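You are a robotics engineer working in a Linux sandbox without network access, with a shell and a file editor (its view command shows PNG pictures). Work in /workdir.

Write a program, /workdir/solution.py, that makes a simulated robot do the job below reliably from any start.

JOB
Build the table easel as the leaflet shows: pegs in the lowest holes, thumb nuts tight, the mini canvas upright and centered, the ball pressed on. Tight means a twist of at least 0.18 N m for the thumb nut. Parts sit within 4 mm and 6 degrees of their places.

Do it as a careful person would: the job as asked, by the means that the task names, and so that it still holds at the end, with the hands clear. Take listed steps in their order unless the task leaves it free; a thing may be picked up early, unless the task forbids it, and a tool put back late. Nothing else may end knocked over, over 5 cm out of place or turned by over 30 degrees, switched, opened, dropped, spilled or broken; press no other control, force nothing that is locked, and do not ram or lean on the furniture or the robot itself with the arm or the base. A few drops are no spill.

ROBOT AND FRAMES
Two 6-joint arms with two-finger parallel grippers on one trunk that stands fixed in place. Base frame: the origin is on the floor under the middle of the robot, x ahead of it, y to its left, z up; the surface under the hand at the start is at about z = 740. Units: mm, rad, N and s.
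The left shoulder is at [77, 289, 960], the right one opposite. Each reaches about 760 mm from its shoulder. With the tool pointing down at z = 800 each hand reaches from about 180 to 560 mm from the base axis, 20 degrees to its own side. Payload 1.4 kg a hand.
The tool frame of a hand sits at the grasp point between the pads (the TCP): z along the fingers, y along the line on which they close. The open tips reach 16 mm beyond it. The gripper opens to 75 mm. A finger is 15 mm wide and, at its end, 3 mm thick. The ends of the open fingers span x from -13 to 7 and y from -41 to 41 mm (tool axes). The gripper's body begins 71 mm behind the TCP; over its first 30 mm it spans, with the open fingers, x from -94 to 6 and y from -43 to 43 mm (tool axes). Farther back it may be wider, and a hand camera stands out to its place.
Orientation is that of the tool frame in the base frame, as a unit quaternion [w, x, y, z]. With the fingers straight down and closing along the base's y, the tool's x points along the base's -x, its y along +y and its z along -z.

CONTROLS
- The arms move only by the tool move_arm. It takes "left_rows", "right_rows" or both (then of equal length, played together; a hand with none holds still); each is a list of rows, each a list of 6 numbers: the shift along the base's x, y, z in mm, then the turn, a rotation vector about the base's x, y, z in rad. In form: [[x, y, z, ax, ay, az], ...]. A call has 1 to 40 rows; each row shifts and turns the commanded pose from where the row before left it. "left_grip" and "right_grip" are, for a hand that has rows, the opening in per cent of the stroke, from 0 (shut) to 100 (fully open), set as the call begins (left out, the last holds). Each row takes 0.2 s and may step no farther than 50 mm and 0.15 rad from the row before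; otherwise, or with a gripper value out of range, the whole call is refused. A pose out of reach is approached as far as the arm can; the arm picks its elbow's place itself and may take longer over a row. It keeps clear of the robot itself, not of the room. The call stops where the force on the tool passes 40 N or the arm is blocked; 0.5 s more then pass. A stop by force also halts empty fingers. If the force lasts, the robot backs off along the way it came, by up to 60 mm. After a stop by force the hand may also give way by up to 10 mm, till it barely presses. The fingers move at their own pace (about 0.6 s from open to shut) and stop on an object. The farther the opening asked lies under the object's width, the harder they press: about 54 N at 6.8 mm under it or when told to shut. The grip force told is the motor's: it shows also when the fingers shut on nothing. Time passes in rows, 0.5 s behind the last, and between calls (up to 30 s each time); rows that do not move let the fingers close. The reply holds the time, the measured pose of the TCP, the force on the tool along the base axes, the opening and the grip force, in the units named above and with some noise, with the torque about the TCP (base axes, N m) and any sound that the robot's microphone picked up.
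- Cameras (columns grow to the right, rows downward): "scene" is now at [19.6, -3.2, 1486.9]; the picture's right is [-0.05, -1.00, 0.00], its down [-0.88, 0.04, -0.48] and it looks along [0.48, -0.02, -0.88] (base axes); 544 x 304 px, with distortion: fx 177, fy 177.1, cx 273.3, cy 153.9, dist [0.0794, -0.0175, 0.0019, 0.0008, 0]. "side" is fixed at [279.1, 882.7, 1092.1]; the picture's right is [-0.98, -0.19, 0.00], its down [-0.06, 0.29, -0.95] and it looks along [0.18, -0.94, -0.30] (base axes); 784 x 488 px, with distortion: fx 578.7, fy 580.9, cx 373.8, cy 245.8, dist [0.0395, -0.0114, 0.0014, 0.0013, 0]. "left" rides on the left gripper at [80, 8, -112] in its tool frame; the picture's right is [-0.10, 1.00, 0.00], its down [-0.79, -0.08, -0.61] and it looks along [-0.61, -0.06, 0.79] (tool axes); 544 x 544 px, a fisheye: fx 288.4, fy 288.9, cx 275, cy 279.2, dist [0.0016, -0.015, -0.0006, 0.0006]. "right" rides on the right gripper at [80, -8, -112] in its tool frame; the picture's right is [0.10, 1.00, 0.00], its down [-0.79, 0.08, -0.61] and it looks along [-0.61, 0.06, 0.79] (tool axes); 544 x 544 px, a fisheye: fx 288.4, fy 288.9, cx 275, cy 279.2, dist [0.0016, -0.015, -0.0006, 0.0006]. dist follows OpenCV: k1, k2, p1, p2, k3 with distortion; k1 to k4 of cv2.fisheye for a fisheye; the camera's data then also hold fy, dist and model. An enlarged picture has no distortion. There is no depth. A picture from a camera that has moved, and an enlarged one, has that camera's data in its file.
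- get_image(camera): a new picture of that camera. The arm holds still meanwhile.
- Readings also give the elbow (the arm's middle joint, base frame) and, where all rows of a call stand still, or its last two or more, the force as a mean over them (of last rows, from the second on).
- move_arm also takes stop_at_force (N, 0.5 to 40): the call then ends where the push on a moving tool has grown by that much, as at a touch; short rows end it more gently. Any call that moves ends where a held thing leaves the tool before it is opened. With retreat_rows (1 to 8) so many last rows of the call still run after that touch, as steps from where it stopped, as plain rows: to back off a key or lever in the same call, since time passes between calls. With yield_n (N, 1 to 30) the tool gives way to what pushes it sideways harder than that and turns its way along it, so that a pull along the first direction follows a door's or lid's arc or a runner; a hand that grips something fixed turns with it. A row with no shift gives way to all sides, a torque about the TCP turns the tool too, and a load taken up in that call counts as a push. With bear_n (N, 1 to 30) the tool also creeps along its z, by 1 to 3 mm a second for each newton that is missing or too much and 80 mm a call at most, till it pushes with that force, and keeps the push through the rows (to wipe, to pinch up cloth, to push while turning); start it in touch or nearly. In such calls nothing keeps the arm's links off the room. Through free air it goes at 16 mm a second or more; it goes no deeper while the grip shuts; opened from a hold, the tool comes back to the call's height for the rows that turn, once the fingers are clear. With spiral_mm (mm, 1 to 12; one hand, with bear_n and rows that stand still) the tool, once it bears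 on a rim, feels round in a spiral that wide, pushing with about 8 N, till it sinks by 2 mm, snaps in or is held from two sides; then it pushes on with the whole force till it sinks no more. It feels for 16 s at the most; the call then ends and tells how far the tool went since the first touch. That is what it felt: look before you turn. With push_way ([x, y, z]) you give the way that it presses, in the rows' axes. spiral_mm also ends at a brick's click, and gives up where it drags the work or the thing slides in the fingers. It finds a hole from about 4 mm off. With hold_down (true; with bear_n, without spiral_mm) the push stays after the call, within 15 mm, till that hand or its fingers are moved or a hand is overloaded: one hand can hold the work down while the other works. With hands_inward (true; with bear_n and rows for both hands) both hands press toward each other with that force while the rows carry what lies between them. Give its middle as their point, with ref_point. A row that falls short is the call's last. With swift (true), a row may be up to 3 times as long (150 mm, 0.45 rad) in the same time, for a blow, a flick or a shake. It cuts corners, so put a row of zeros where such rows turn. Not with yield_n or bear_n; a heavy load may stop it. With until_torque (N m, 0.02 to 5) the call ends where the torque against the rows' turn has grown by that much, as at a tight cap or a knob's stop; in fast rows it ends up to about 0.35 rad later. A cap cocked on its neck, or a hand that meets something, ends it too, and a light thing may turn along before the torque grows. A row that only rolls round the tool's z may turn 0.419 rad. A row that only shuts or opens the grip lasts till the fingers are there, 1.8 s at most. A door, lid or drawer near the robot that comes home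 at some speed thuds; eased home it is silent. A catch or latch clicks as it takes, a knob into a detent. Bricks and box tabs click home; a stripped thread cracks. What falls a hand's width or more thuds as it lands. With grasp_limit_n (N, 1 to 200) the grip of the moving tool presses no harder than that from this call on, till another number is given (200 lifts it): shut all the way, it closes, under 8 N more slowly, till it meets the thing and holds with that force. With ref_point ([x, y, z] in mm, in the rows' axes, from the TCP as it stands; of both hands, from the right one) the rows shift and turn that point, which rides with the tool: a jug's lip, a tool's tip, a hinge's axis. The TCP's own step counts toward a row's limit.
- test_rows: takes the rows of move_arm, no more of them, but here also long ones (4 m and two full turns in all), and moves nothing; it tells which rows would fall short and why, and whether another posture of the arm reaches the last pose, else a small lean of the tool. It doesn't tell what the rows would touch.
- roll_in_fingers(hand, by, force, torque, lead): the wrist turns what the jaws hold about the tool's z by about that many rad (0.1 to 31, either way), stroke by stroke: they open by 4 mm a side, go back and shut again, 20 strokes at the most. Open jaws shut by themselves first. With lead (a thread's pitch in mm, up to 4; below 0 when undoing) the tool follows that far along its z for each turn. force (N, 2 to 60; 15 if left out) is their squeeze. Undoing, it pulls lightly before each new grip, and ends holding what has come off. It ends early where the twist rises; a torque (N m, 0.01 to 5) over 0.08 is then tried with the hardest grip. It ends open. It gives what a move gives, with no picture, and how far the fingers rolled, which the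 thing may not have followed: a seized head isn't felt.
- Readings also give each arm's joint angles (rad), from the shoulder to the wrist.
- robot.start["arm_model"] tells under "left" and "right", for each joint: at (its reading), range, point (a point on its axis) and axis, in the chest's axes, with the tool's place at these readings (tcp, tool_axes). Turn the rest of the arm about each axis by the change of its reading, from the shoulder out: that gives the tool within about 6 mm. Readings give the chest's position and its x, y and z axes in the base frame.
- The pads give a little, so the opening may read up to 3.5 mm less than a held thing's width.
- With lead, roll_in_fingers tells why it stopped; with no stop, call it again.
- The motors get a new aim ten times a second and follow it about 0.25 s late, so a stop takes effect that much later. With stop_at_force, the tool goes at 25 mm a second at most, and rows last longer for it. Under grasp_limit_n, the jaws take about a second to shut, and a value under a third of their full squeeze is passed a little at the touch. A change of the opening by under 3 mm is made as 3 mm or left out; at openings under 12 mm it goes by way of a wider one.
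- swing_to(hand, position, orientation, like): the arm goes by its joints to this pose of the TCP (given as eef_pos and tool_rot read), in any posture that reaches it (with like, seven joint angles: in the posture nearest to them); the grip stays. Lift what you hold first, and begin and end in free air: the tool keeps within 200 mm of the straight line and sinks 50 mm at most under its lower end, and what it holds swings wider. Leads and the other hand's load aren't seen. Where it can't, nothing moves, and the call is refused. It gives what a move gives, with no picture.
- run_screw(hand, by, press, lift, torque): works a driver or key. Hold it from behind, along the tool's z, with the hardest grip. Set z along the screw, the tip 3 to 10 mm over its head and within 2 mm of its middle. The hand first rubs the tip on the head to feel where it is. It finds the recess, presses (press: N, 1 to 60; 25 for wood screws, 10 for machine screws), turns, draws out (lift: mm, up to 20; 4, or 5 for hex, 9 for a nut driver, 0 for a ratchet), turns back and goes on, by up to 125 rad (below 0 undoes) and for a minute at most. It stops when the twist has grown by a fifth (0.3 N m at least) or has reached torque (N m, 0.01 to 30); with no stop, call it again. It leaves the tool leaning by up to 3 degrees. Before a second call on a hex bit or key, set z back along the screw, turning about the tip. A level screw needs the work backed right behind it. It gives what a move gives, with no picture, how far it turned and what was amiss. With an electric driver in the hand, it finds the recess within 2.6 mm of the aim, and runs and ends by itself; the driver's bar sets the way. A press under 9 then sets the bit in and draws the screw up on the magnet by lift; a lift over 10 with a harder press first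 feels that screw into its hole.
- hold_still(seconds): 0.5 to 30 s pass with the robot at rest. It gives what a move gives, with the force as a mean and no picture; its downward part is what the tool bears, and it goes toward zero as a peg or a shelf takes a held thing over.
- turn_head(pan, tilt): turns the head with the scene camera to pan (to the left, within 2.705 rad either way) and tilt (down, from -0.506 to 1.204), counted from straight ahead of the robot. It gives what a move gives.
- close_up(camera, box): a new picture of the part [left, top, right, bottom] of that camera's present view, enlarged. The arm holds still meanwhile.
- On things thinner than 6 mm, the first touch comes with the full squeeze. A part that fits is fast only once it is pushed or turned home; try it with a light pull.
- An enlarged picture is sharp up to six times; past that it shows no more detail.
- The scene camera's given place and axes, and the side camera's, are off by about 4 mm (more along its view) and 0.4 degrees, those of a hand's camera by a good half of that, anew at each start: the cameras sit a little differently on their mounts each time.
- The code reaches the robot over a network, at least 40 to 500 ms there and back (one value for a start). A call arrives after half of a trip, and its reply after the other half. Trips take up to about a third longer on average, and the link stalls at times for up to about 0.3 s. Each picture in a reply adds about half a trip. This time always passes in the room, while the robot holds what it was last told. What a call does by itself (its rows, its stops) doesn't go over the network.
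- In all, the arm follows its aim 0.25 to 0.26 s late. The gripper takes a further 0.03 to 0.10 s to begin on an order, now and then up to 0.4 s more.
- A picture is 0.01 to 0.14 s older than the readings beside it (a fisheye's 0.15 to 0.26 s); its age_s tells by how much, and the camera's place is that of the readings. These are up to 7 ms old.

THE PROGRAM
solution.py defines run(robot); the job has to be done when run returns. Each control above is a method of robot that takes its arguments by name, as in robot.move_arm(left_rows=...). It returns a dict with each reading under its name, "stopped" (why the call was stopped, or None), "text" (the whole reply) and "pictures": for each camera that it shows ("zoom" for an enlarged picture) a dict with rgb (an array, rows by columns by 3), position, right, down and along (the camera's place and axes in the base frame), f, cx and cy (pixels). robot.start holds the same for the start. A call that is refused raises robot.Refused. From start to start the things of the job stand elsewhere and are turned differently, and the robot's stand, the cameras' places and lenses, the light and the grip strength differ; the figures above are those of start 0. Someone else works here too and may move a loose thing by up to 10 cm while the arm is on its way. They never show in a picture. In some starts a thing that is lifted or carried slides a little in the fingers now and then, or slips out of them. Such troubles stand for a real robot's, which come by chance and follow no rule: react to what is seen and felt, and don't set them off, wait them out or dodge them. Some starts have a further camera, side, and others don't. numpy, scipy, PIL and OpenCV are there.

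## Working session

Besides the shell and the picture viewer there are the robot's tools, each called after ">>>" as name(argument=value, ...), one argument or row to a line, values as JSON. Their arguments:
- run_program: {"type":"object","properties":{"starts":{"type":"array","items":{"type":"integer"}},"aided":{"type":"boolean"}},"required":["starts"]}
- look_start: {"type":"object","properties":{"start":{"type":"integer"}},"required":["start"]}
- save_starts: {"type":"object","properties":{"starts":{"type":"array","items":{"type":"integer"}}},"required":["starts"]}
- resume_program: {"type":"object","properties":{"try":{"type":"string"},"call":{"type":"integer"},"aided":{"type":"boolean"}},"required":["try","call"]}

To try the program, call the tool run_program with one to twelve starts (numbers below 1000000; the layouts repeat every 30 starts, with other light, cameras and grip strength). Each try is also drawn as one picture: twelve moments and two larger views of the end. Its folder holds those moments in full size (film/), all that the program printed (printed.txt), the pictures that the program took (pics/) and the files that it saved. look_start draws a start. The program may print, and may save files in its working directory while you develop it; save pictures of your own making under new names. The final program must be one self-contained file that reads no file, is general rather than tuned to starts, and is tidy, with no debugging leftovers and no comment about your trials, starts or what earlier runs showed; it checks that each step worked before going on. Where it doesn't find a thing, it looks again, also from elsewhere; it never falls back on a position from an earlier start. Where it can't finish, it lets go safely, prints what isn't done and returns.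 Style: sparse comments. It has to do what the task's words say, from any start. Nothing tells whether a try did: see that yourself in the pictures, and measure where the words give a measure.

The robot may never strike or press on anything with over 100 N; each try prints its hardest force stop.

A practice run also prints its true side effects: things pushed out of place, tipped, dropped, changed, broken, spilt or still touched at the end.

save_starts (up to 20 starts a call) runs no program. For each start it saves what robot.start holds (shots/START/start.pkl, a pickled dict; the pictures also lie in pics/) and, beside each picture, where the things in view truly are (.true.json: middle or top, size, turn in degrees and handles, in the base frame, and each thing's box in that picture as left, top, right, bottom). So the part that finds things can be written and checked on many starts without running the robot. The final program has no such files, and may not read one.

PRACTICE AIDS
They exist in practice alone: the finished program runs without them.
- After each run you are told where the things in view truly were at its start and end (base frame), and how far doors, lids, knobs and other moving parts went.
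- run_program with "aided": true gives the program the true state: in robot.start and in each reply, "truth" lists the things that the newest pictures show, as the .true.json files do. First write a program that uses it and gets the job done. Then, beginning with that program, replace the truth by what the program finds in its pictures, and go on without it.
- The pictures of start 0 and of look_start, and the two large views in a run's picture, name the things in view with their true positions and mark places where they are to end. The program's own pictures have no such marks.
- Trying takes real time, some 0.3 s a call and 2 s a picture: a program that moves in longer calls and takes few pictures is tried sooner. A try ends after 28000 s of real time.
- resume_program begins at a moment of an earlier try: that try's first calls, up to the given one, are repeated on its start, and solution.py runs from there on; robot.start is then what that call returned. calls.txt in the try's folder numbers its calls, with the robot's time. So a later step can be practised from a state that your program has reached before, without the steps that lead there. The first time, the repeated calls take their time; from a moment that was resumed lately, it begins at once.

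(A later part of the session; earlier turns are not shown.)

```bash
cd /workdir && cat src/f_fit.py src/g_arm.py
```

```text
# ---------------------------------------------------------------- fitting shapes to pictures

class Node:
    """A frame hung on a parent. play (6 x k) spans its uncertain shift and turn about `pivot`, in its own axes."""

    def __init__(self, T, parent=None, shape=None, play=None, pivot=None):
        self.T, self.parent, self.shape = np.array(T, float), parent, shape
        self.loosen(play, pivot)

    def loosen(self, play=None, pivot=None):
        play = np.zeros(6) if play is None else np.asarray(play, float)
        if play.ndim == 1:
            play = np.diag(play * MM_DEG)[:, play > 0]
        self.play, self.pivot = play, np.zeros(3) if pivot is None else np.asarray(pivot, float)
        self.x = np.zeros(play.shape[1])
        return self

    def local(self):
        if not self.x.size:
            return self.T
        d = self.play @ self.x
        R = rot(d[3:])
        return self.T @ pose(d[:3] + self.pivot - R @ self.pivot, R)

    def world(self):
        return self.local() if self.parent is None else self.parent.world() @ self.local()

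    def ancestry(self):
        return [self] + ([] if self.parent is None else self.parent.ancestry())

    def put(self, T, parent=None, play=None):
        self.T, self.parent = np.array(T, float), parent
        return self.loosen(play, None if self.shape is None else self.shape.centre)


def first_hit(bodies, C, rays):
    """What rays from the camera C meet first: distance, normal (camera axes) and tint."""
    dist, normal, tint = np.full(len(rays), np.inf), np.zeros((len(rays), 3)), np.full(len(rays), GREY)
    for body in bodies:
        M = inv(body.world()) @ C
        own = rays @ M[:3, :3].T
        to = body.shape.centre - M[:3, 3]
        k = np.flatnonzero(to @ to - np.maximum(own @ to, 0) ** 2 < body.shape.radius ** 2)
        if k.size:
            d, n, t = body.shape.cast(M[:3, 3], own[k])
            closer = d < dist[k]
            k = k[closer]
            dist[k], normal[k], tint[k] = d[closer], n[closer] @ M[:3, :3], t[closer]
    return dist, normal, tint


class Trace:
    """Points on the visible edges of one body in one view, and the picture's edges near each of them."""

    def __init__(self, view, body, bodies, reach, most=420):
        self.view, self.body, self.hung_on = view, body, body.ancestry() + view.node.ancestry()
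        shape, C = body.shape, view.node.world()
        M = inv(C) @ body.world()
        a, b = shape.verts[shape.edges[:, 0]], shape.verts[shape.edges[:, 1]]
        to_eye = inv(M)[:3, 3] - (a + b) / 2
        to_eye /= norm(to_eye, axis=1, keepdims=True)
        facing = np.einsum("ijk,ik->ij", shape.sides, to_eye)
        fronts = (facing > 0).sum(1)
        live = np.where(shape.kinds == RIM, facing[:, 0] > 0.15, np.where(shape.kinds == SHARP, fronts > 0, fronts == 1))
        e = np.flatnonzero(live)
        steps = np.maximum(1, (norm(b[e] - a[e], axis=1) / 0.5).astype(int))
        part = (np.arange(steps.sum()) - np.repeat(np.cumsum(steps) - steps, steps) + 0.5) / np.repeat(steps, steps)
        e, steps = np.repeat(e, steps), np.repeat(steps, steps)
        P = a[e] + (b[e] - a[e]) * part[:, None]
        Pc = apply(M, P)
        uv = view.pixels(Pc)
        along = view.pixels(apply(M, P + (b[e] - a[e]) / steps[:, None])) - uv
        length = norm(along, axis=1)
        ok = (Pc[:, 2] > 0.35 * norm(Pc, axis=1)) & (uv > 4).all(1) & (uv < (view.w - 5, view.h - 5)).all(1)
        run = np.cumsum(length * ok)
        self.pace = max(2.5, run[-1] / most) if run.size else 2.5
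        k = np.flatnonzero(np.diff(np.floor(run / self.pace), prepend=0) > 0)
        e, P, Pc, uv, part = e[k], P[k], Pc[k], uv[k], part[k]
        along = along[k] / length[k, None]
        across = along[:, ::-1] * (-1, 1)

        depth = norm(Pc, axis=1)
        rays = np.vstack([Pc / depth[:, None], view.rays(uv - 1.2 * across), view.rays(uv + 1.2 * across)])
        dist, normal, tint = (v.reshape(3, len(P), *v.shape[1:]) for v in first_hit(bodies, C, rays))
        rim = shape.kinds[e] == RIM
        self.colour = CHROMA[tint[2]] - CHROMA[tint[1]]
        self.shade = (tint[1] == BLACK) * 1.0 - (tint[2] == BLACK)
        inward = view.pixels(apply(M, P + 0.1 * shape.sides[e, 1])) - uv
        self.shade[rim] = -np.sign((inward * across).sum(1))[rim]
        self.colour[rim] = 0
        crease = (normal[1] * normal[2]).sum(1) < 0.85
        step = np.abs(np.minimum(dist[1], 1e4) - np.minimum(dist[2], 1e4)) > 6 + 8 * depth / view.f[0]
        self.worth = np.where(rim | (tint[1] != tint[2]), 1.0, np.where(crease, 0.6, 0.3 * step))
        clear = (dist[0] > depth - 0.8) & (np.minimum(dist[1], dist[2]) > depth - 3 - 10 * depth / view.f[0])
        k = np.flatnonzero(clear & (self.worth > 0))
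        self.edge, self.part, self.P, self.uv, self.across = e[k], part[k], P[k], uv[k], across[k]
        self.colour, self.shade, self.worth = self.colour[k], self.shade[k], self.worth[k]
        self.scale = view.f[0] / depth[k]
        self.at, self.score = np.zeros((len(k), 5)), np.zeros((len(k), 5))
        if k.size:
            self._search(along[k], reach)

    def _search(self, along, reach):
        s = np.arange(-2 * int(reach + 4), 2 * int(reach + 4) + 1) * 0.5
        path = self.uv[:, None] + s[None, :, None] * self.across[:, None]
        rgb = sum(cv2.remap(self.view.smooth, (path + t * along[:, None]).astype(np.float32), None, cv2.INTER_LINEAR,
                            borderMode=cv2.BORDER_REPLICATE) for t in (-1.3, 0, 1.3)) / 3
        slope = norm(ndimage.gaussian_filter1d(rgb, 1.5, axis=1, order=1), axis=2)
        total = rgb.sum(2) + 24
        chroma = np.stack([rgb[..., 0] - rgb[..., 2], rgb[..., 0] - rgb[..., 1]], -1) / total[..., None]
        d_light = np.log(np.roll(total, -3, 1) / np.roll(total, 3, 1))
        d_chroma = np.roll(chroma, -4, 1) - np.roll(chroma, 4, 1)
        size = (self.colour ** 2).sum(1)[:, None]
        match = (d_chroma * self.colour[:, None]).sum(2) / np.maximum(size, 1e-6)
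        plain = np.where(self.shade[:, None] == 0, np.abs(d_light) / 0.2, d_light * self.shade[:, None] / 0.3)
        plain = np.clip(plain, 0, 1)
        score = np.where(size > 0.02, np.clip(2.0 * match, 0, 1) * 0.85 + 0.15 * plain * (match > -0.1), 0.8 * plain)
        left, right = np.roll(slope, 1, 1), np.roll(slope, -1, 1)
        peak = (slope > left) & (slope >= right) & (slope > 0.7) & (np.abs(s) <= reach)
        score = score * peak * np.sqrt(slope / ndimage.maximum_filter1d(slope + 1e-6, 9, axis=1))
        best = np.argsort(-score * (1 - 0.3 * np.abs(s) / reach), axis=1)[:, :5]
        fine = s + 0.25 * (left - right) / np.minimum(left - 2 * slope + right, -1e-6)
        self.at, self.score = np.take_along_axis(fine, best, 1), np.take_along_axis(score, best, 1)

    def offsets(self):
        M = inv(self.view.node.world()) @ self.body.world()
        return ((self.view.pixels(apply(M, self.P)) - self.uv) * self.across).sum(1)


class Fit:
    """Moves the loose nodes until the targets' edges lie on the edges in the views."""

    def __init__(self, views, targets, others=(), reach=6.0, rounds=3):
        bodies = list(targets) + [b for b in others if b not in targets]
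        chained = [n for b in list(targets) + [v.node for v in views] for n in b.ancestry()]
        self.nodes = [n for n in dict.fromkeys(chained) if n.x.size]
        self.cuts = np.cumsum([0] + [n.x.size for n in self.nodes])
        self.cov = np.eye(self.cuts[-1])
        for i in range(rounds):
            self.traces = []
            for v in views:
                for b in targets:
                    far = norm(apply(b.world(), b.shape.centre) - v.node.world()[:3, 3])
                    span = float(np.clip(reach * 0.35 ** i * v.f[0] / far, 3, 60))
                    t = Trace(v, b, bodies, span)
                    t.span = span
                    if len(t.P):
                        self.traces.append(t)
            if self.traces:
                self._solve(i == 0)

    def _put(self, x):
        for n, a, b in zip(self.nodes, self.cuts, self.cuts[1:]):
            n.x = x[a:b].copy()

    def _solve(self, wide):
        def stack(f):
            return np.concatenate([f(t) for t in self.traces])

        x0 = np.concatenate([np.zeros(0)] + [n.x for n in self.nodes])
        at, score, worth = stack(lambda t: t.at), stack(lambda t: t.score), stack(lambda t: t.worth)
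        span = stack(lambda t: np.full(len(t.P), t.span))
        floor = stack(lambda t: np.maximum(0.6, 0.14 * t.scale))
        weight = worth * stack(lambda t: np.minimum(1.0, t.pace / t.scale / 3) * 0.5)
        J = np.zeros((len(at), len(x0)))
        for node, first in zip(self.nodes, self.cuts):
            for i in range(node.x.size):
                node.x[i] += 1e-3
                J[:, first + i] = stack(lambda t: t.offsets() * 1e3 if node in t.hung_on else np.zeros(len(t.P)))
                node.x[i] -= 1e-3

        def agreement(d, sigma):
            r = at - (J @ d)[:, None]
            return r, score * np.exp(-0.5 * (r / sigma[:, None]) ** 2)

        def settle(d, spreads):
            H = np.eye(len(x0))
            for spread in spreads:
                sigma = np.maximum(span * spread, floor)
                r, p = agreement(d, sigma)
                p = p / (p.sum(1, keepdims=True) + 0.15) * (weight / sigma ** 2)[:, None]
                H = (J.T * p.sum(1)) @ J + np.eye(len(x0))
                d = d + np.linalg.solve(H, J.T @ (p * r).sum(1) - x0 - d)
            merit = 2 * weight @ agreement(d, 1.5 * floor)[1].max(1, initial=0) - 0.5 * (x0 + d) @ (x0 + d)
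            return merit, d, H

        tries = [settle(np.zeros(len(x0)), np.geomspace(top, 0.02, 14)) for top in (0.6, 0.3, 0.12)]
        if wide and len(x0):
            rng = np.random.default_rng(0)
            seeds = rng.normal(size=(200, len(x0))) * rng.uniform(0.3, 1.5, (200, 1))
            seeds /= np.maximum(1, np.sqrt(((seeds @ J.T / span) ** 2).mean(1)) / 0.6)[:, None]
            rank = [weight @ agreement(d, np.maximum(0.15 * span, floor))[1].max(1) for d in seeds]
            tries += [settle(seeds[i], np.geomspace(0.2, 0.02, 12)) for i in np.argsort(rank)[-8:]]
        _, d, H = max(tries, key=lambda t: t[0])
        self._put(x0 + d)
        self.cov = np.linalg.inv(H)
        hit, i = agreement(d, 1.8 * floor)[1].max(1, initial=0), 0
        for t in self.traces:
            t.hit, i = hit[i:i + len(t.P)], i + len(t.P)

    def quality(self, body, longest=np.inf):
        """The share of a body's expected edges, up to some length, that were found."""
        found = expected = 0.0
        for t in self.traces:
            if t.body is body:
                ends = body.shape.verts[body.shape.edges[t.edge]]
                w = t.worth ** 2 * t.pace * (norm(ends[:, 0] - ends[:, 1], axis=1) < longest)
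                found, expected = found + w @ np.minimum(t.hit / 0.6, 1), expected + w.sum()
        return found / (expected + 8)

    def likeness(self, body):
        """A quality that gives holes and ends more say, to tell a part from its mirror image."""
        return self.quality(body) + 0.5 * self.quality(body, 26)

    def own_cov(self, node):
        a = self.cuts[self.nodes.index(node)]
        return self.cov[a:a + node.x.size, a:a + node.x.size]

    def keep(self, node):
        """Makes the fitted pose, and what is left of its uncertainty, the node's new starting point."""
        play = node.play @ np.linalg.cholesky(self.own_cov(node))
        node.T = node.local()
        node.loosen(play, node.pivot)

    def spread(self, f):
        """The covariance of a vector function of the nodes' poses."""
        x0 = np.concatenate([np.zeros(0)] + [n.x for n in self.nodes])
        f0, G = f(), []
        for i in range(len(x0)):
            self._put(x0 + 1e-3 * np.eye(len(x0))[i])
            G.append((f() - f0) * 1e3)
        self._put(x0)
        G = np.array(G).reshape(len(x0), len(f0))
        return G.T @ self.cov @ G


# ---------------------------------------------------------------- an arm and the errors of its readings

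# Shift and turn of the arm's foot and of its tool, joint offsets, and joint sag per N m.
ERROR_MEAN = np.r_[np.zeros(18), np.array([0, 0.03, 0.02, 0.33, 1.1, 0]) * DEG]
ERROR_SPREAD = np.r_[(12, 6, 6, 1, 1.5, 1.5) * MM_DEG, (1.3, 1.3, 1.3, 0.3, 0.3, 1) * MM_DEG,
                     np.array([1.3, 1, 0.7, 4.5, 1.3, 1.3, 0, 0.03, 0.04, 0.12, 0.25, 0]) * DEG]
SCATTER = np.diag(((0.6, 0.6, 0.6, 0.12, 0.12, 0.15) * MM_DEG) ** 2)
BACKLASH = 0.11 * DEG
LINK_WEIGHTS = np.array([14.4, 9.6, 4.6, 3.9, 6.9])
PARKED = np.array([-0.7, 0, 1.5, 1.4, 1.57, 0])
STILL = [0.0] * 6
OCTAHEDRON = np.vstack([np.eye(3), -np.eye(3)])


def weight_torques(hand, q):
    P, A, T = chain(hand, q)
    centres = np.concatenate([(P[..., 1:4, :] + P[..., 2:5, :]) / 2, P[..., 4:5, :], apply(T, [(-40, 0, -80)])], -2)
    carried = np.triu(np.ones((6, 5)), -1) * LINK_WEIGHTS
    lever = (carried @ centres - carried.sum(1)[:, None] * P) / 1000
    return lever[..., 0] * A[..., 1] - lever[..., 1] * A[..., 0]


class Arm:
    """Moves one arm in true coordinates; its error model is learnt from what its camera sees."""

    def __init__(self, robot, hand):
        self.robot, self.hand = robot, hand
        self.x, self.cov, self.sightings = np.zeros(24), np.eye(24), []
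        self.foot, self.tip, self.offset, self.sag = self._unpack(self.x)
        self.bias, self.bias_at, self.slack, self.q_read = np.zeros(6), np.zeros(6), 0.0, None
        self.tool, self.held = Node(np.eye(4)), None
        self.fingers, self.body = Node(np.eye(4), self.tool), Node(np.eye(4), self.tool, HAND_BODY)
        self.take(robot.start)
        self.aim, self.aim_votes = self.read, 5
        self.full_view = View(robot.start["pictures"][hand])
        self.told_mount = inv(self.read) @ self.full_view.T
        self.lens = self.full_view.node = Node(self.told_mount, self.tool, play=[1.5, 1.5, 2.5, 0.25, 0.25, 0.25])

    def _unpack(self, x):
        p, root = ERROR_MEAN + ERROR_SPREAD * x, shift(60, 300 * SIDE[self.hand], 960)
        return root @ pose(p[:3], rot(p[3:6])) @ inv(root), pose(p[6:9], rot(p[9:12])), p[12:18], p[18:]

    def model(self, q_read, x):
        foot, tip, offset, sag = self._unpack(x)
        return foot @ chain(self.hand, q_read + offset + sag * weight_torques(self.hand, q_read))[2] @ tip

    def slopes(self, q_read):
        T = self.model(q_read, self.x)
        return np.stack([gap_between(T, self.model(q_read, self.x + 1e-3 * e)) * 1e3 for e in np.eye(24)], -1)

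    def links(self, q):
        P, A, T = chain(self.hand, q)
        return apply(self.foot, P), A @ self.foot[:3, :3].T, self.foot @ T @ self.tip

    def joints(self, T):
        """True joint angles for true tool poses, and the room left to the limits."""
        return joints_for(self.hand, inv(self.foot) @ T @ inv(self.tip), self.offset)

    def _bias(self, q):
        return self.bias * math.exp(-((q - self.bias_at) ** 2).sum() / 0.5)

    def _locate(self):
        self.q = self.q_read + self.offset + self.sag * weight_torques(self.hand, self.q_read)
        self.q[0] += self.slack
        self.T = stepped(self.links(self.q)[2], self._bias(self.q))
        self.tool.put(self.T)

    def _read_at(self, T):
        q = joints_for(self.hand, T)[0]
        if self.q_read is not None:
            self.slack = float(np.clip(self.slack - (q[0] - self.q_read[0]), -BACKLASH, BACKLASH))
        self.read, self.q_read = T, q
        self._locate()

    def take(self, reply):
        self._read_at(from_reading(reply[self.hand + "_eef_pos"], reply[self.hand + "_tool_rot"]))
        self.gap = reply[self.hand + "_finger_gap"]
        self.stopped = reply["stopped"] or ("out of reach" if "out of reach" in reply["text"] else None)
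        self.force = np.array(reply.get(self.hand + "_mean force", reply[self.hand + "_wrist_force"]))
        self.fingers.shape = finger_shape(self.gap)
        return reply

    def snap(self, points=None):
        """A picture from the hand, enlarged around the given points; the tool is left loose for fitting."""
        if points is None:
            view = View(self.robot.get_image(camera=self.hand)["pictures"][self.hand])
        else:
            box = self.full_view.box_around(apply(inv(self.lens.world()), points))
            view = View(self.robot.close_up(camera=self.hand, box=box)["pictures"]["zoom"])
        self._read_at(view.T @ inv(self.told_mount))
        view.node = self.lens
        self.loosen()
        return view

    def loosen(self):
        J, own = self.slopes(self._q_taut()), np.kron(np.eye(2), self.T[:3, :3].T)
        self.tool.put(self.T, play=own @ np.linalg.cholesky(J @ self.cov @ J.T + 2 * SCATTER))

    def _q_taut(self):
        return self.q_read + self.slack * np.eye(6)[0]

    def learn(self, fit, lasting=True):
        """Takes over the tool pose found by a fit, and refines the error model with it."""
        T, tool = self.tool.world(), self.tool
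        if lasting:
            inverse = np.linalg.inv(fit.own_cov(tool))
            spread = np.linalg.inv(inverse - 0.98 * np.eye(6))
            play = np.kron(np.eye(2), tool.T[:3, :3]) @ tool.play
            weight = np.linalg.inv(np.linalg.cholesky(play @ spread @ play.T + SCATTER))
            self.sightings.append((self._q_taut(), stepped(tool.T, play @ spread @ inverse @ tool.x), weight))
            self._refit()
        self.bias = np.zeros(6)
        self._locate()
        self.bias, self.bias_at = gap_between(self.T, T), self.q
        self._locate()

    def _refit(self):
        q, seen, weight = (np.array(v) for v in zip(*self.sightings))
        for _ in range(3):
            r = (weight @ gap_between(self.model(q, self.x), seen)[..., None])[..., 0]
            trust = 1 / np.sqrt(1 + (r ** 2).sum(1) / 30)
            trust[-1] = max(trust[-1], len(q) < 4)
            J, r = (weight @ self.slopes(q) * trust[:, None, None]).reshape(-1, 24), (r * trust[:, None]).ravel()
            self.cov = np.linalg.inv(J.T @ J + np.eye(24))
            self.x = self.x + self.cov @ (J.T @ r - self.x)
        self.foot, self.tip, self.offset, self.sag = self._unpack(self.x)

    def _rows(self, qs):
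        q_read = qs - self.offset - self.sag * weight_torques(self.hand, qs - self.offset)
        slack, last = self.slack, self.q[0]
        for q, row in zip(qs, q_read):
            slack, last = float(np.clip(slack - 2 * (q[0] - last), -BACKLASH, BACKLASH)), q[0]
            row[0] -= slack
        poses = np.concatenate([self.aim[None], chain(self.hand, q_read)[2]])
        rows = []
        for d in gap_between(poses[:-1], poses[1:]):
            n = int(max(norm(d[:3]) / 45, norm(d[3:]) / 0.14)) + 1
            rows += [list(d / n)] * n
        return rows

    def play(self, rows, gap=None, trust=0.15, pushing=None, **options):
        """Runs rows and tracks where the command brings the arm to rest.

        trust is the weight of the last reading, which tells nothing along a direction of pushing.
        """
        if gap is not None:
            options[self.hand + "_grip"] = float(np.clip(gap / 0.75, 0, 100))
        for i in range(0, len(rows), 40):
            reply = self.take(self.robot.move_arm(**{self.hand + "_rows": rows[i:i + 40]}, **options))
            if self.stopped or "bear_n" in options:
                self.lose_aim()
                return reply
            for row in rows[i:i + 40]:
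                self.aim = stepped(self.aim, np.array(row))
        if trust and np.any(rows):
            self.aim_votes += 1
            d = gap_between(self.aim, self.read)
            if pushing is not None:
                d[:3] -= (d[:3] @ pushing) * pushing
            self.aim = stepped(self.aim, d * max(trust, 1 / self.aim_votes))
        return reply

    def lose_aim(self):
        self.aim, self.aim_votes = self.read, 0

    def follow(self, corners, gap=None):
        qs, last = [], self.q
        for q in corners:
            n = int(np.abs(q - last).max() / 0.07) + 2
            ease = np.linspace(0, 1, n + 1)[1:]
            qs += [last + (q - last) * (0.5 * t + 0.5 * t * t * (3 - 2 * t)) for t in ease] + [q]
            last = q
        return self.play(self._rows(np.array(qs)) + [STILL], gap)

    def trace(self, poses, rest=2, wait=0, **options):
        """Moves through true tool poses, with rows of standing still before and after."""
        poses = np.array([stepped(P, -self._bias(q)) for P, q in zip(poses, self.joints(poses)[0])])
        return self.play([STILL] * wait + self._rows(self.joints(poses)[0]) + [STILL] * rest, **options)

    def slide(self, T, step=12.0, rest=2, **options):
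        d = gap_between(self.T, T)
        return self.trace(line(self.T, T, int(max(norm(d[:3]), 300 * norm(d[3:])) / step) + 1)[1:], rest, **options)

    def set_gap(self, gap, **options):
        return self.play([STILL] * 4, gap, **options)
```

```bash
cd /workdir && cat src/h_plan.py src/i_grips.py src/i_plot.py
```

```text
# ---------------------------------------------------------------- room to move

FAR = 45.0
PLATFORM = Node(np.eye(4), shape=Shape(BLACK).box((-100, 170), (-440, 440), (790, 860))
                .box((-80, 40), (-50, 50), (860, 1600)).done())
LIMB_RADII = np.r_[np.full(6, 55.0), np.linspace(52, 42, 7), 38, 38]
BULK_POINTS = np.array([(-44, 0, -130), (-44, 0, -70), (-10, 0, -15), (88, 0, -117), (35, 0, -122)], float)
BULK_RADII = np.array([45.0, 72, 52, 26, 22])


def limb_balls(arm, P, A):
    upper, fore = np.linspace(0, 1, 7)[:6, None], np.linspace(0, 1, 7)[:, None]
    return np.concatenate([P[:, 1:2] * (1 - upper) + P[:, 2:3] * upper, P[:, 2:3] * (1 - fore) + P[:, 3:4] * fore,
                           P[:, 4:5], P[:, 4:5] + 60 * SIDE[arm.hand] * A[:, 4:5]], 1)


def ball_gaps(a, ra, b, rb):
    return (norm(a[:, :, None] - b[:, None], axis=-1) - ra[:, None] - rb).min((1, 2))


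def cloud_gaps(points, radii, T, bodies):
    """The least distance between the bodies and a cloud of balls carried along the poses T."""
    best, middle = np.full(len(T), FAR), (points.min(0) + points.max(0)) / 2
    size, centres = (norm(points - middle, axis=1) + radii).max(), apply(T, [middle])[:, 0]
    for body in bodies:
        back, shape = inv(body.world()), body.shape
        c = apply(back, centres)
        near = np.flatnonzero(norm(np.maximum(0, np.maximum(shape.low - c, c - shape.high)), axis=1) < size + FAR)
        if near.size:
            own = apply(back @ T[near], points)
            boxed = np.maximum(shape.low - own, own - shape.high)
            boxed = np.maximum(np.maximum(boxed[..., 0], boxed[..., 1]), boxed[..., 2]) - radii
            i, j = np.nonzero(boxed < FAR)
            if i.size:
                exact = np.maximum(shape.distance(own[i, j]) - radii[j], boxed[i, j])
                np.minimum.at(best, near[i], exact)
    return best


def table_gaps(points, radii, T):
    return (T[:, 2, :3] @ points.T - radii).min(1) + T[:, 2, 3] - TABLE


def hand_gaps(T, gap, bodies, tip_grace=0.0):
    points = HAND_POINTS + np.outer(HAND_SLIDE * gap, EY)
    best = cloud_gaps(points, HAND_RADII, T, bodies)
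    return np.minimum(best, table_gaps(points, HAND_RADII - tip_grace * (points[:, 2] > -12), T))


def part_gaps(kind, T, bodies, table=True):
    points = CLOUDS[kind]
    best = cloud_gaps(points, np.zeros(len(points)), T, bodies)
    return np.minimum(best, table_gaps(points, 0, T)) if table else best


class Space:
    """What one arm has to keep clear of, as it is now or with the given opening and load."""

    def __init__(self, arm, other, bodies, gap, load=None, other_q=None):
        self.arm, self.gap, self.load = arm, gap, load
        self.bodies = [b for b in bodies if b is not arm.held] + [PLATFORM]
        self.other = None
        if other is not None:
            P, A, T = other.links(other.q[None] if other_q is None else other_q)
            self.other = np.concatenate([limb_balls(other, P, A), apply(T, BULK_POINTS)], 1).reshape(1, -1, 3)
            self.other_radii = np.tile(np.r_[LIMB_RADII, BULK_RADII], len(T)) + 15

    def limbs(self, q):
        P, A, T = self.arm.links(q)
        balls, bulk = limb_balls(self.arm, P, A), apply(T, BULK_POINTS)
        best = np.minimum((balls[..., 2] - LIMB_RADII).min(1) - TABLE,
                          ball_gaps(bulk, BULK_RADII, balls[:, :10], LIMB_RADII[:10]))
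        for body in self.bodies:
            own = apply(inv(body.world()), balls[:, 3:])
            boxed = norm(np.maximum(0, np.maximum(body.shape.low - own, own - body.shape.high)), axis=-1)
            if (boxed - LIMB_RADII[3:]).min() < FAR:
                exact = np.maximum(body.shape.distance(own.reshape(-1, 3)).reshape(boxed.shape), boxed)
                best = np.minimum(best, (exact - LIMB_RADII[3:]).min(1))
        if self.other is not None:
            best = np.minimum(best, ball_gaps(np.concatenate([balls, bulk], 1), np.r_[LIMB_RADII, BULK_RADII],
                                              self.other, self.other_radii))
        if self.load is not None:
            points = apply(T @ self.load[1], CLOUDS[self.load[0]][::6])
            best = np.minimum(best, ball_gaps(points, np.zeros(points.shape[1]), balls[:, :13], LIMB_RADII[:13]))
            if self.other is not None:
                best = np.minimum(best, ball_gaps(points, np.zeros(points.shape[1]), self.other, self.other_radii))
        return best

    def gaps(self, q):
        T = self.arm.links(q)[2]
        best = np.minimum(self.limbs(q), hand_gaps(T, self.gap, self.bodies))
        if self.load is not None:
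            best = np.minimum(best, part_gaps(self.load[0], T @ self.load[1], self.bodies))
        return best

    def route(self, goal, margin=25.0, effort=400):
        """Corners of a joint path to the goal; the margin shrinks only near its two ends."""
        ends = np.array([self.arm.q, goal])
        spare = self.gaps(ends) - 1.5

        def free(a, b):
            q = a + (b - a) * np.linspace(0, 1, int(np.abs(b - a).max() / 0.03) + 2)[1:, None]
            need = np.minimum(margin, (spare + 70 * norm(q[:, None] - ends, axis=-1)).min(1))
            return all((self.gaps(q[k::4]) >= need[k::4]).all() for k in (2, 0, 1, 3) if k < len(q))

        if free(*ends):
            return [goal]
        rng = np.random.default_rng(0)
        low, high = Q_LOW + self.arm.offset + 0.08, Q_HIGH + self.arm.offset - 0.08
        low[2] = 0.55
        trees = [[(ends[0], None)], [(ends[1], None)]]
        for i in range(effort):
            side = i % 2
            aim = ends[0] + rng.uniform() * (goal - ends[0]) + rng.normal(size=6) * rng.uniform(0.15, 0.9)
            aim[1] -= 0.25 * rng.uniform()
            aim = np.clip(aim, low, high)
            twig = min(trees[side], key=lambda t: norm(t[0] - aim))
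            aim = twig[0] + (aim - twig[0]) * min(1.0, rng.uniform(0.3, 1.5) / norm(aim - twig[0]))
            if not free(twig[0], aim):
                continue
            trees[side].append((aim, twig))
            meet = min(trees[1 - side], key=lambda t: norm(t[0] - aim))
            if free(aim, meet[0]):
                halves = [[], []]
                for half, twig in ((halves[side], trees[side][-1]), (halves[1 - side], meet)):
                    while twig is not None:
                        half.append(twig[0])
                        twig = twig[1]
                corners, path = halves[0][::-1] + halves[1], [0]
                while path[-1] < len(corners) - 1:
                    at = path[-1]
                    path.append(next(j for j in range(len(corners) - 1, at, -1)
                                     if j == at + 1 or free(corners[at], corners[j])))
                return [corners[j] for j in path[1:]]
        return None


# ---------------------------------------------------------------- where parts are held and where they go

PAD = 8.0
ALL_ROUND = [rot(EZ * a) @ EY for a in np.arange(12) * math.pi / 12]

# Pad point, closing direction, width and dislike, all in the part's own axes.
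GRIPS = {
    "base": [(apply(BEAM, (x, 0, -9)), BEAM[:3, 1], 34, abs(x) / 30) for x in (-35, 0, 35)]
    + [((k * 94, 15, 13), EX, 22, 4) for k in (-1, 1)] + [((0, 68.5, 12), EY, 22, 4)],
    "upright": [((0, 0, z), y, 16, (z - 72) / 60) for z in (72, 95, 125) for y in (EX, EY)],
    "peg": [((0, 0, z), y, 14, 0) for z in (3, 6.5) for y in ALL_ROUND[::2]] + [((0, 0, 19), EZ, 38, 3)],
    "ledge": [((x, 0, 12), EY, 56, abs(x) / 40) for x in (-90, -44, 0, 44, 90)]
    + [((x, 15, 10), EZ, 20, 2) for x in (-40, 0, 40)],
    "rail": [((x, 0, 8), y, w, abs(x) / 30) for x in (-55, -25, 0, 25, 55) for y, w in ((EY, 29), (EZ, 16))],
    "nut": [((0, 0, 11), y, 26, 0) for y in ALL_ROUND] + [((0, 0, 7), EZ, 14, 2)],
    "mast": [((0, 0, z), y, w, abs(z - 128) / 60) for z in (128, 185, 210) for y, w in ((EX, 22), (EY, 12))],
    "canvas": [((x, 0, 133), EY, 18, abs(x) / 35) for x in (-80, -55, -33, 0, 33, 55, 80)],
    "clamp": [((0, y, 19), EX, 50, (y / 24) ** 2) for y in (-23, -12, 0, 12, 23)]
    + [((x, 0, 19), EY, 58, 1 + abs(x) / 18) for x in (-18, 0, 18)] + [((0, -12, 17), EZ, 20, 2)],
    "ball": [((0, 0, 11), y, 26, 0) for y in ALL_ROUND],
}


def grips_for(thing, rough):
    """Tool poses in the part's axes as the fingers come in and once they are shut, with widths and dislikes."""
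    T = thing.world()
    down, found = -T[2, :3], []
    skews, pitches = [(0, 0)], np.arange(-8, 9) * 7.5
    if rough:
        pitches = np.r_[pitches, np.outer((-1, 1), (41, 47.5, 50, 55)).ravel()]
        skews += [(k * a, 0) for k in (-1, 1) for a in (12, 24, 32, 40)[:4 if thing.kind == "canvas" else 2]]
        skews += [(0, k * 22) for k in (-1, 1) if thing.kind != "canvas"]
    for point, y, width, dislike in GRIPS[thing.kind]:
        if abs(down @ y) > 0.3:
            continue
        z = unit(down - (down @ y) * np.asarray(y))
        for pitch in pitches * DEG:
            for k in (-1, 1):
                shut = frame(point, rot(np.asarray(y) * pitch) @ z, k * np.asarray(y))
                for lean, twist in skews:
                    skew = pose(R=rot(np.cross(y, z) * lean * DEG) @ rot(z * twist * DEG))
                    coming = shift(*point) @ skew @ inv(shift(*point)) @ shut
                    found.append((coming, shut, width, dislike + abs(pitch) + (abs(lean) + abs(twist)) / 5))
    if not found:
        raise Trouble(f"the {thing.kind} lies so that it can't be taken")
    coming, shut, width, dislike = (np.array(v) for v in zip(*found))
    tips = [(x, y, PAD) for x in (-6, 6) for y in (-1, 1)] * np.c_[np.ones(len(width)), width / 2 + 6,
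                                                                   np.ones(len(width))][:, None]
    lowest = apply(T @ coming, tips)[..., 2].min(1) - TABLE
    back = np.maximum(0, 2 - lowest) / np.maximum(-(T @ coming)[:, 2, 2], 0.1)
    for G in (coming, shut):
        G[:, :3, 3] -= G[:, :3, 2] * (PAD + back[:, None])
    rest = HAND_POINTS[:, 2] < -12
    ok = (back < 9) & (table_gaps(HAND_POINTS[rest], HAND_RADII[rest], T @ coming) > 3)
    return coming[ok], shut[ok], width[ok], (dislike + back / 4)[ok]


CAPTURE = dict(upright=1.7, peg=1.3, ledge=2, rail=1.1, nut=1, mast=2.5, canvas=1.6, clamp=2, ball=1.2)


class Seat:
    """A part's place on the easel: its equivalent poses in the beam's axes, and the straight way in.

    mouths are the distances from the seat at which its leading point (beam axes, when seated) enters something;
    play is how loosely it sits, about that point.
    """

    def __init__(self, kind, T, turns, lead, mouths, play, travel=None, out=EZ, side=0):
        self.kind, self.lead, self.mouths, self.play = kind, np.array(lead, float), mouths, play
        self.travel, self.out, self.side, self.capture = travel or mouths[0], out, side, CAPTURE[kind]
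        self.poses = np.array([T @ turn(EZ, 2 * math.pi * i / turns) for i in range(turns)])
        self.ways = np.stack([moved(self.poses, out * s) for s in np.linspace(0, self.travel + 8, 4)], 1)


def easel_seats():
    hole, shoulder, stud, dowel = (z - SOCKET_DEPTH for z in (42, 148.4, 176, 256))
    ledge, rail_top, foot = hole + 7, shoulder + 16, -SOCKET_DEPTH
    sides = list(enumerate((-SOCKET_X, SOCKET_X)))
    return ([Seat("upright", shift(x, 0, foot), 2, (x, 0, foot), [SOCKET_DEPTH], (0.15, 0.15, 0.4, 0.7, 0.7, 1), side=i)
             for i, x in sides]
            + [Seat("peg", shift(x, -21.2, hole) @ turn(EX, -math.pi / 2), 36, (x, 16.8, hole), [24.8],
                    (0.3, 0.3, 1.5, 1.5, 1.5, 0), out=-EY, side=i) for i, x in sides]
            + [Seat("ledge", shift(0, -LEDGE_HOLES, ledge), 1, (0, 0, ledge), [shoulder - ledge],
                    (0.7, 0.7, 0.7, 2.5, 0.4, 0.5), stud - ledge),
               Seat("rail", shift(0, 0, shoulder), 2, (0, 0, shoulder), [stud - shoulder], (1.2, 1.5, 0.4, 1, 0.3, 0.7))]
            + [Seat("nut", shift(x, 0, rail_top), 24, (x, 0, rail_top), [stud - rail_top], (1, 1.5, 1.5, 1, 1, 0), side=i)
               for i, x in sides]
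            + [Seat("mast", shift(0, 0, foot), 2, (0, 0, foot), [z - foot for z in (rail_top, ledge + 20, 0)],
                    (0.2, 0.2, 0.5, 0.6, 0.5, 0.8)),
               Seat("canvas", shift(0, -24.5, ledge + 12), 1, (0, -24.5, ledge + 12), [8], (2, 1.5, 0.6, 2, 0.3, 0.7)),
               Seat("clamp", shift(0, -CLAMP_HOLE, ledge + 155), 1, (0, 0, ledge + 162), [dowel - 8.5 - ledge - 162, 7],
                    (1.5, 2, 1.5, 2, 1, 2), dowel - ledge - 155),
               Seat("ball", shift(0, 0, dowel - 8.5), 24, (0, 0, dowel - 8.5), [8.5], (1.5, 2, 1.5, 0, 0, 0))])


SEATS = easel_seats()


# ---------------------------------------------------------------- finding things on the table

CELL, CORNER = 1.5, np.array([120.0, -620.0])
GROUND = np.dstack(np.meshgrid(CORNER[0] + CELL * np.arange(560), CORNER[1] + CELL * np.arange(940), TABLE,
                               indexing="ij")).astype(np.float32)
HUES = {WOOD: (8, 28), BRASS: (8, 29), BROWN: (28, 39), RED: (39, 62), BLUE: (-178, -145)}
KIT = dict(base=1, ledge=1, rail=1, clamp=1, upright=2, mast=1, nut=2, ball=1, peg=2, block=1, canvas=1)

# The turns in which each part can rest on the table, the usual one first.
AS_IS, OVER, ON_BACK, ON_FRONT = (turn(EX, a * DEG) for a in (0, 180, -90, 90))
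ON_SIDE = turn(EY, 90 * DEG)
RESTS = dict(upright=[ON_BACK, ON_SIDE], peg=[ON_BACK, AS_IS], ledge=[AS_IS, OVER, ON_BACK, ON_FRONT],
             rail=[AS_IS, ON_BACK], nut=[AS_IS, OVER, ON_BACK], mast=[ON_BACK, ON_SIDE], canvas=[ON_BACK, ON_FRONT],
             clamp=[AS_IS, OVER, ON_BACK, ON_FRONT, ON_SIDE, OVER @ ON_SIDE])


def resting(kind):
    turns = RESTS.get(kind, [AS_IS])
    return [shift(z=TABLE - apply(R, SHAPES[kind].verts)[:, 2].min() * (kind != "base")) @ R for R in turns]


def grown(mask, cells):
    return cv2.dilate(mask.astype(np.uint8), cv2.getStructuringElement(cv2.MORPH_ELLIPSE, (2 * cells + 1,) * 2)) > 0


def closed(mask, cells):
    return ~grown(~grown(mask, cells), cells)


class Plot:
    """Pictures from one camera position, laid flat on the table and sorted by colour."""

    def __init__(self, views):
        self.views, self.eye = views, views[0].node.world()[:3, 3]
        rgb, self.unknown = np.zeros(GROUND.shape, np.float32), np.ones(GROUND.shape[:2], bool)
        for view in views:
            own = apply(inv(view.node.world()), GROUND.reshape(-1, 3)).reshape(GROUND.shape)
            uv = view.pixels(own).astype(np.float32)
            inside = ((uv > 0) & (uv < (view.w - 1, view.h - 1))).all(2) & (own[..., 2] > 0.3 * norm(own, axis=2))
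            rgb[inside] = cv2.remap(view.smooth, uv, None, cv2.INTER_LINEAR)[inside]
            self.unknown &= ~inside
        middle = ~self.unknown & (np.abs(GROUND[..., 0] - 470) < 160) & (np.abs(GROUND[..., 1] - 100) < 500)
        dull = rgb[middle & (np.ptp(rgb, axis=2) < 0.25 * rgb.max(2)) & (rgb.max(2) > 50)]
        rgb = cv2.GaussianBlur(rgb, (3, 3), 0.6) / (np.median(dull, 0) if len(dull) else 120)
        a, b = ((rgb[..., 0] - rgb[..., k]) / (rgb.sum(2) + 0.2) for k in (2, 1))
        vivid, hue, light = np.hypot(a, b), np.arctan2(b, a) / DEG, rgb.mean(2)
        self.tinted = {t: (vivid > 0.11) & (hue > low) & (hue < high) for t, (low, high) in HUES.items()}
        self.tinted[WHITE] = (vivid < 0.11) & (light > 1.33)
        self.tinted[BLACK] = light < 0.33
        self.grey = (vivid < 0.045) & (light > 0.78) & (light < 1.25)

    def cells(self, points):
        """Where points show on the plot, as column and row."""
        scale = (self.eye[2] - TABLE) / np.maximum(self.eye[2] - points[..., 2:], 20)
        return ((self.eye[:2] + (points[..., :2] - self.eye[:2]) * scale - CORNER) / CELL)[..., ::-1]

    def outline(self, hulls, T, size=GROUND.shape[:2], origin=0, step=1):
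        mask = np.zeros(size, np.uint8)
        for hull in hulls:
            corners = ((self.cells(apply(T, hull)) - origin) / step * 8).round().astype(np.int32)
            cv2.fillConvexPoly(mask, cv2.convexHull(corners), 1, shift=3)
        return mask > 0

    def cover(self, body, margin=2):
        self.unknown |= grown(self.outline(body.shape.hulls, body.world()), margin)

    def table_limits(self):
        """The x of the table's near edge, and the y of its right and left edges."""
        def run_end(share, start, way):
            bare = np.r_[share[start::way], 0] > 0.12
            return start + way * bare.argmin()

        near = run_end(self.grey[:, 180:720].mean(1), 230, -1)
        across = self.grey[near + 6:near + 260].mean(0)
        return CORNER[0] + CELL * near, *(CORNER[1] + CELL * run_end(across, 420, way) for way in (-1, 1))

    def leaflet(self):
        """A wedge behind the lower edge of the large white sheet."""
        _, labels, stats, _ = cv2.connectedComponentsWithStats(closed(self.tinted[WHITE] & ~self.unknown, 2).astype(np.uint8))
        if len(stats) < 2 or stats[1:, 4].max() < 2500:
            return None
        hull = cv2.convexHull(np.argwhere(labels == 1 + stats[1:, 4].argmax()).astype(np.int32))
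        corners = CORNER + CELL * cv2.approxPolyDP(hull, 6, True)[:, 0]
        a, b = max(zip(corners, np.roll(corners, 1, 0)), key=lambda e: abs(e[0][1] - e[1][1]) - 0.8 * (e[0][0] + e[1][0]))
        along = unit(np.r_[b - a, 0])
        back = np.cross(along, EZ) * np.sign(along[1])
        ends = [np.r_[p, TABLE] + along * k for p, k in ((a, -12), (b, 12))]
        return Node(np.eye(4), shape=Shape(WHITE).solid([p + back * d + EZ * z for p in ends
                                                         for d, z in ((-3, 0), (135, 275), (230, 0))]).done())

    def matches(self, hulls, rest, patch):
        """Poses in which the hulls' outline agrees with the patch, with scores of up to 1, the best first."""
        patch = closed(patch & ~self.unknown, 2)
        points = np.vstack(hulls)
        centre = (points.min(0) + points.max(0)) / 2
        radius, height = norm(points - centre, axis=1).max(), apply(rest, centre)[2]
        rest = moved(rest, -apply(rest, centre) * (1, 1, 0))
        step, found = 2 if radius > 60 else 1, []
        layers = [np.where(self.unknown, 0, np.where(patch, 1, np.where(self.tinted[BLACK], 0.3, -1))), patch]
        layers = [cv2.blur(m.astype(np.float32), (step, step))[::step, ::step] for m in layers]
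        area = self.outline(hulls, shift(450) @ rest).sum()
        _, _, stats, middles = cv2.connectedComponentsWithStats(patch.astype(np.uint8))
        blobs = np.flatnonzero(stats[1:, 4] > 0.3 * area) + 1
        for i in sorted(blobs, key=lambda i: abs(math.log(stats[i, 4] / area)))[:5]:
            xy = self.eye[:2] + (CORNER + CELL * middles[i, ::-1] - self.eye[:2]) * (self.eye[2] - height) / (
                self.eye[2] - TABLE)
            for yaw in np.linspace(0, 2 * math.pi, int(np.clip(radius / 4, 6, 30)) * 4, endpoint=False):
                found.append(self._slide(hulls, shift(*xy) @ turn(EZ, yaw) @ rest, height, layers, stats[i], step))
            if max(score for score, _ in found) > 0.8:
                break
        return sorted(found, key=lambda f: -f[0])

    def _slide(self, hulls, T, height, layers, stats, step):
        """Slides one outline over one blob."""
        spread = self.cells(apply(T, np.vstack(hulls))) / step
        origin = np.floor(spread.min(0)) - 4
        size = np.minimum(np.ceil(spread.max(0)) + 5 - origin, 500).astype(int)
        body = self.outline(hulls, T, size[::-1], origin * step, step)
        ring = grown(body, 4 // step + 1) & ~grown(body, 1)
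        spare = np.maximum(size - stats[2:4] // step, 0) + 3
        low, span = stats[:2] // step - spare, stats[2:4] // step + 2 * spare
        window = np.float32([[1, 0, -low[0]], [0, 1, -low[1]]])
        inside, around = (cv2.matchTemplate(cv2.warpAffine(layer, window, tuple(span)), np.float32(m), cv2.TM_CCORR) / max(1, m.sum())
                          for layer, m in zip(layers, (body, ring)))
        _, score, _, at = cv2.minMaxLoc(inside - 0.8 * around)
        d = (low + at - origin)[::-1] * step * CELL * (self.eye[2] - height) / (self.eye[2] - TABLE)
        return score, moved(T, (*d, 0))

    def find(self, kind, others):
        """The best likeness of a part among the patches that nothing explains yet, checked against the edges."""
        shape, tried = SHAPES[kind], []
        hulls = [h for h, tint in zip(shape.hulls, shape.tints) if tint == shape.tint]
        patch = self.tinted[shape.tint] | (self.tinted[BLUE] | self.tinted[BLACK]) * (kind == "canvas")
        for i, rest in enumerate(resting(kind)):
            found, poses = self.matches(hulls, rest, patch), []
            for score, T in found:
                if score > max(0.35, found[0][0] - 0.15) and len(poses) < 4 and not any(alike(kind, T, P) for P in poses):
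                    poses.append(T)
                    thing = new_thing(kind, T, 3, 350 / shape.radius)
                    Fit(self.views, [thing], others, 9, 1)
                    fit = Fit(self.views, [thing], others, 4, 2)
                    log("   try", kind, i, round(score, 2), T[:2, 3], round(yaw_of(T) / DEG), round(fit.likeness(thing), 2))
                    if fit.quality(thing) > 0.5:
                        tried.append((fit.likeness(thing) + score / 2 + 0.06 * (i == 0), thing))
        if tried:
            return new_thing(kind, max(tried, key=lambda t: t[0])[1].world(), 4, 0.7)
        return None

    def share(self, body, mask):
        """How much of the body's outline is in the mask."""
        return mask[self.outline(body.shape.hulls, body.world())].mean()


def alike(kind, A, B):
    """Whether two poses of a part differ by little, or only by a turn that leaves it the same."""
    if norm(apply(A, SHAPES[kind].centre) - apply(B, SHAPES[kind].centre)) > 12:
        return False
    same = (A[:3, :3] * B[:3, :3]).sum(0)
    same[0] = abs(same[0]) if kind in ("rail", "block", "upright", "mast") else same[0]
    return same[2] > 0.85 and (kind in ("peg", "nut", "ball") or same[0] > 0.85)
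```

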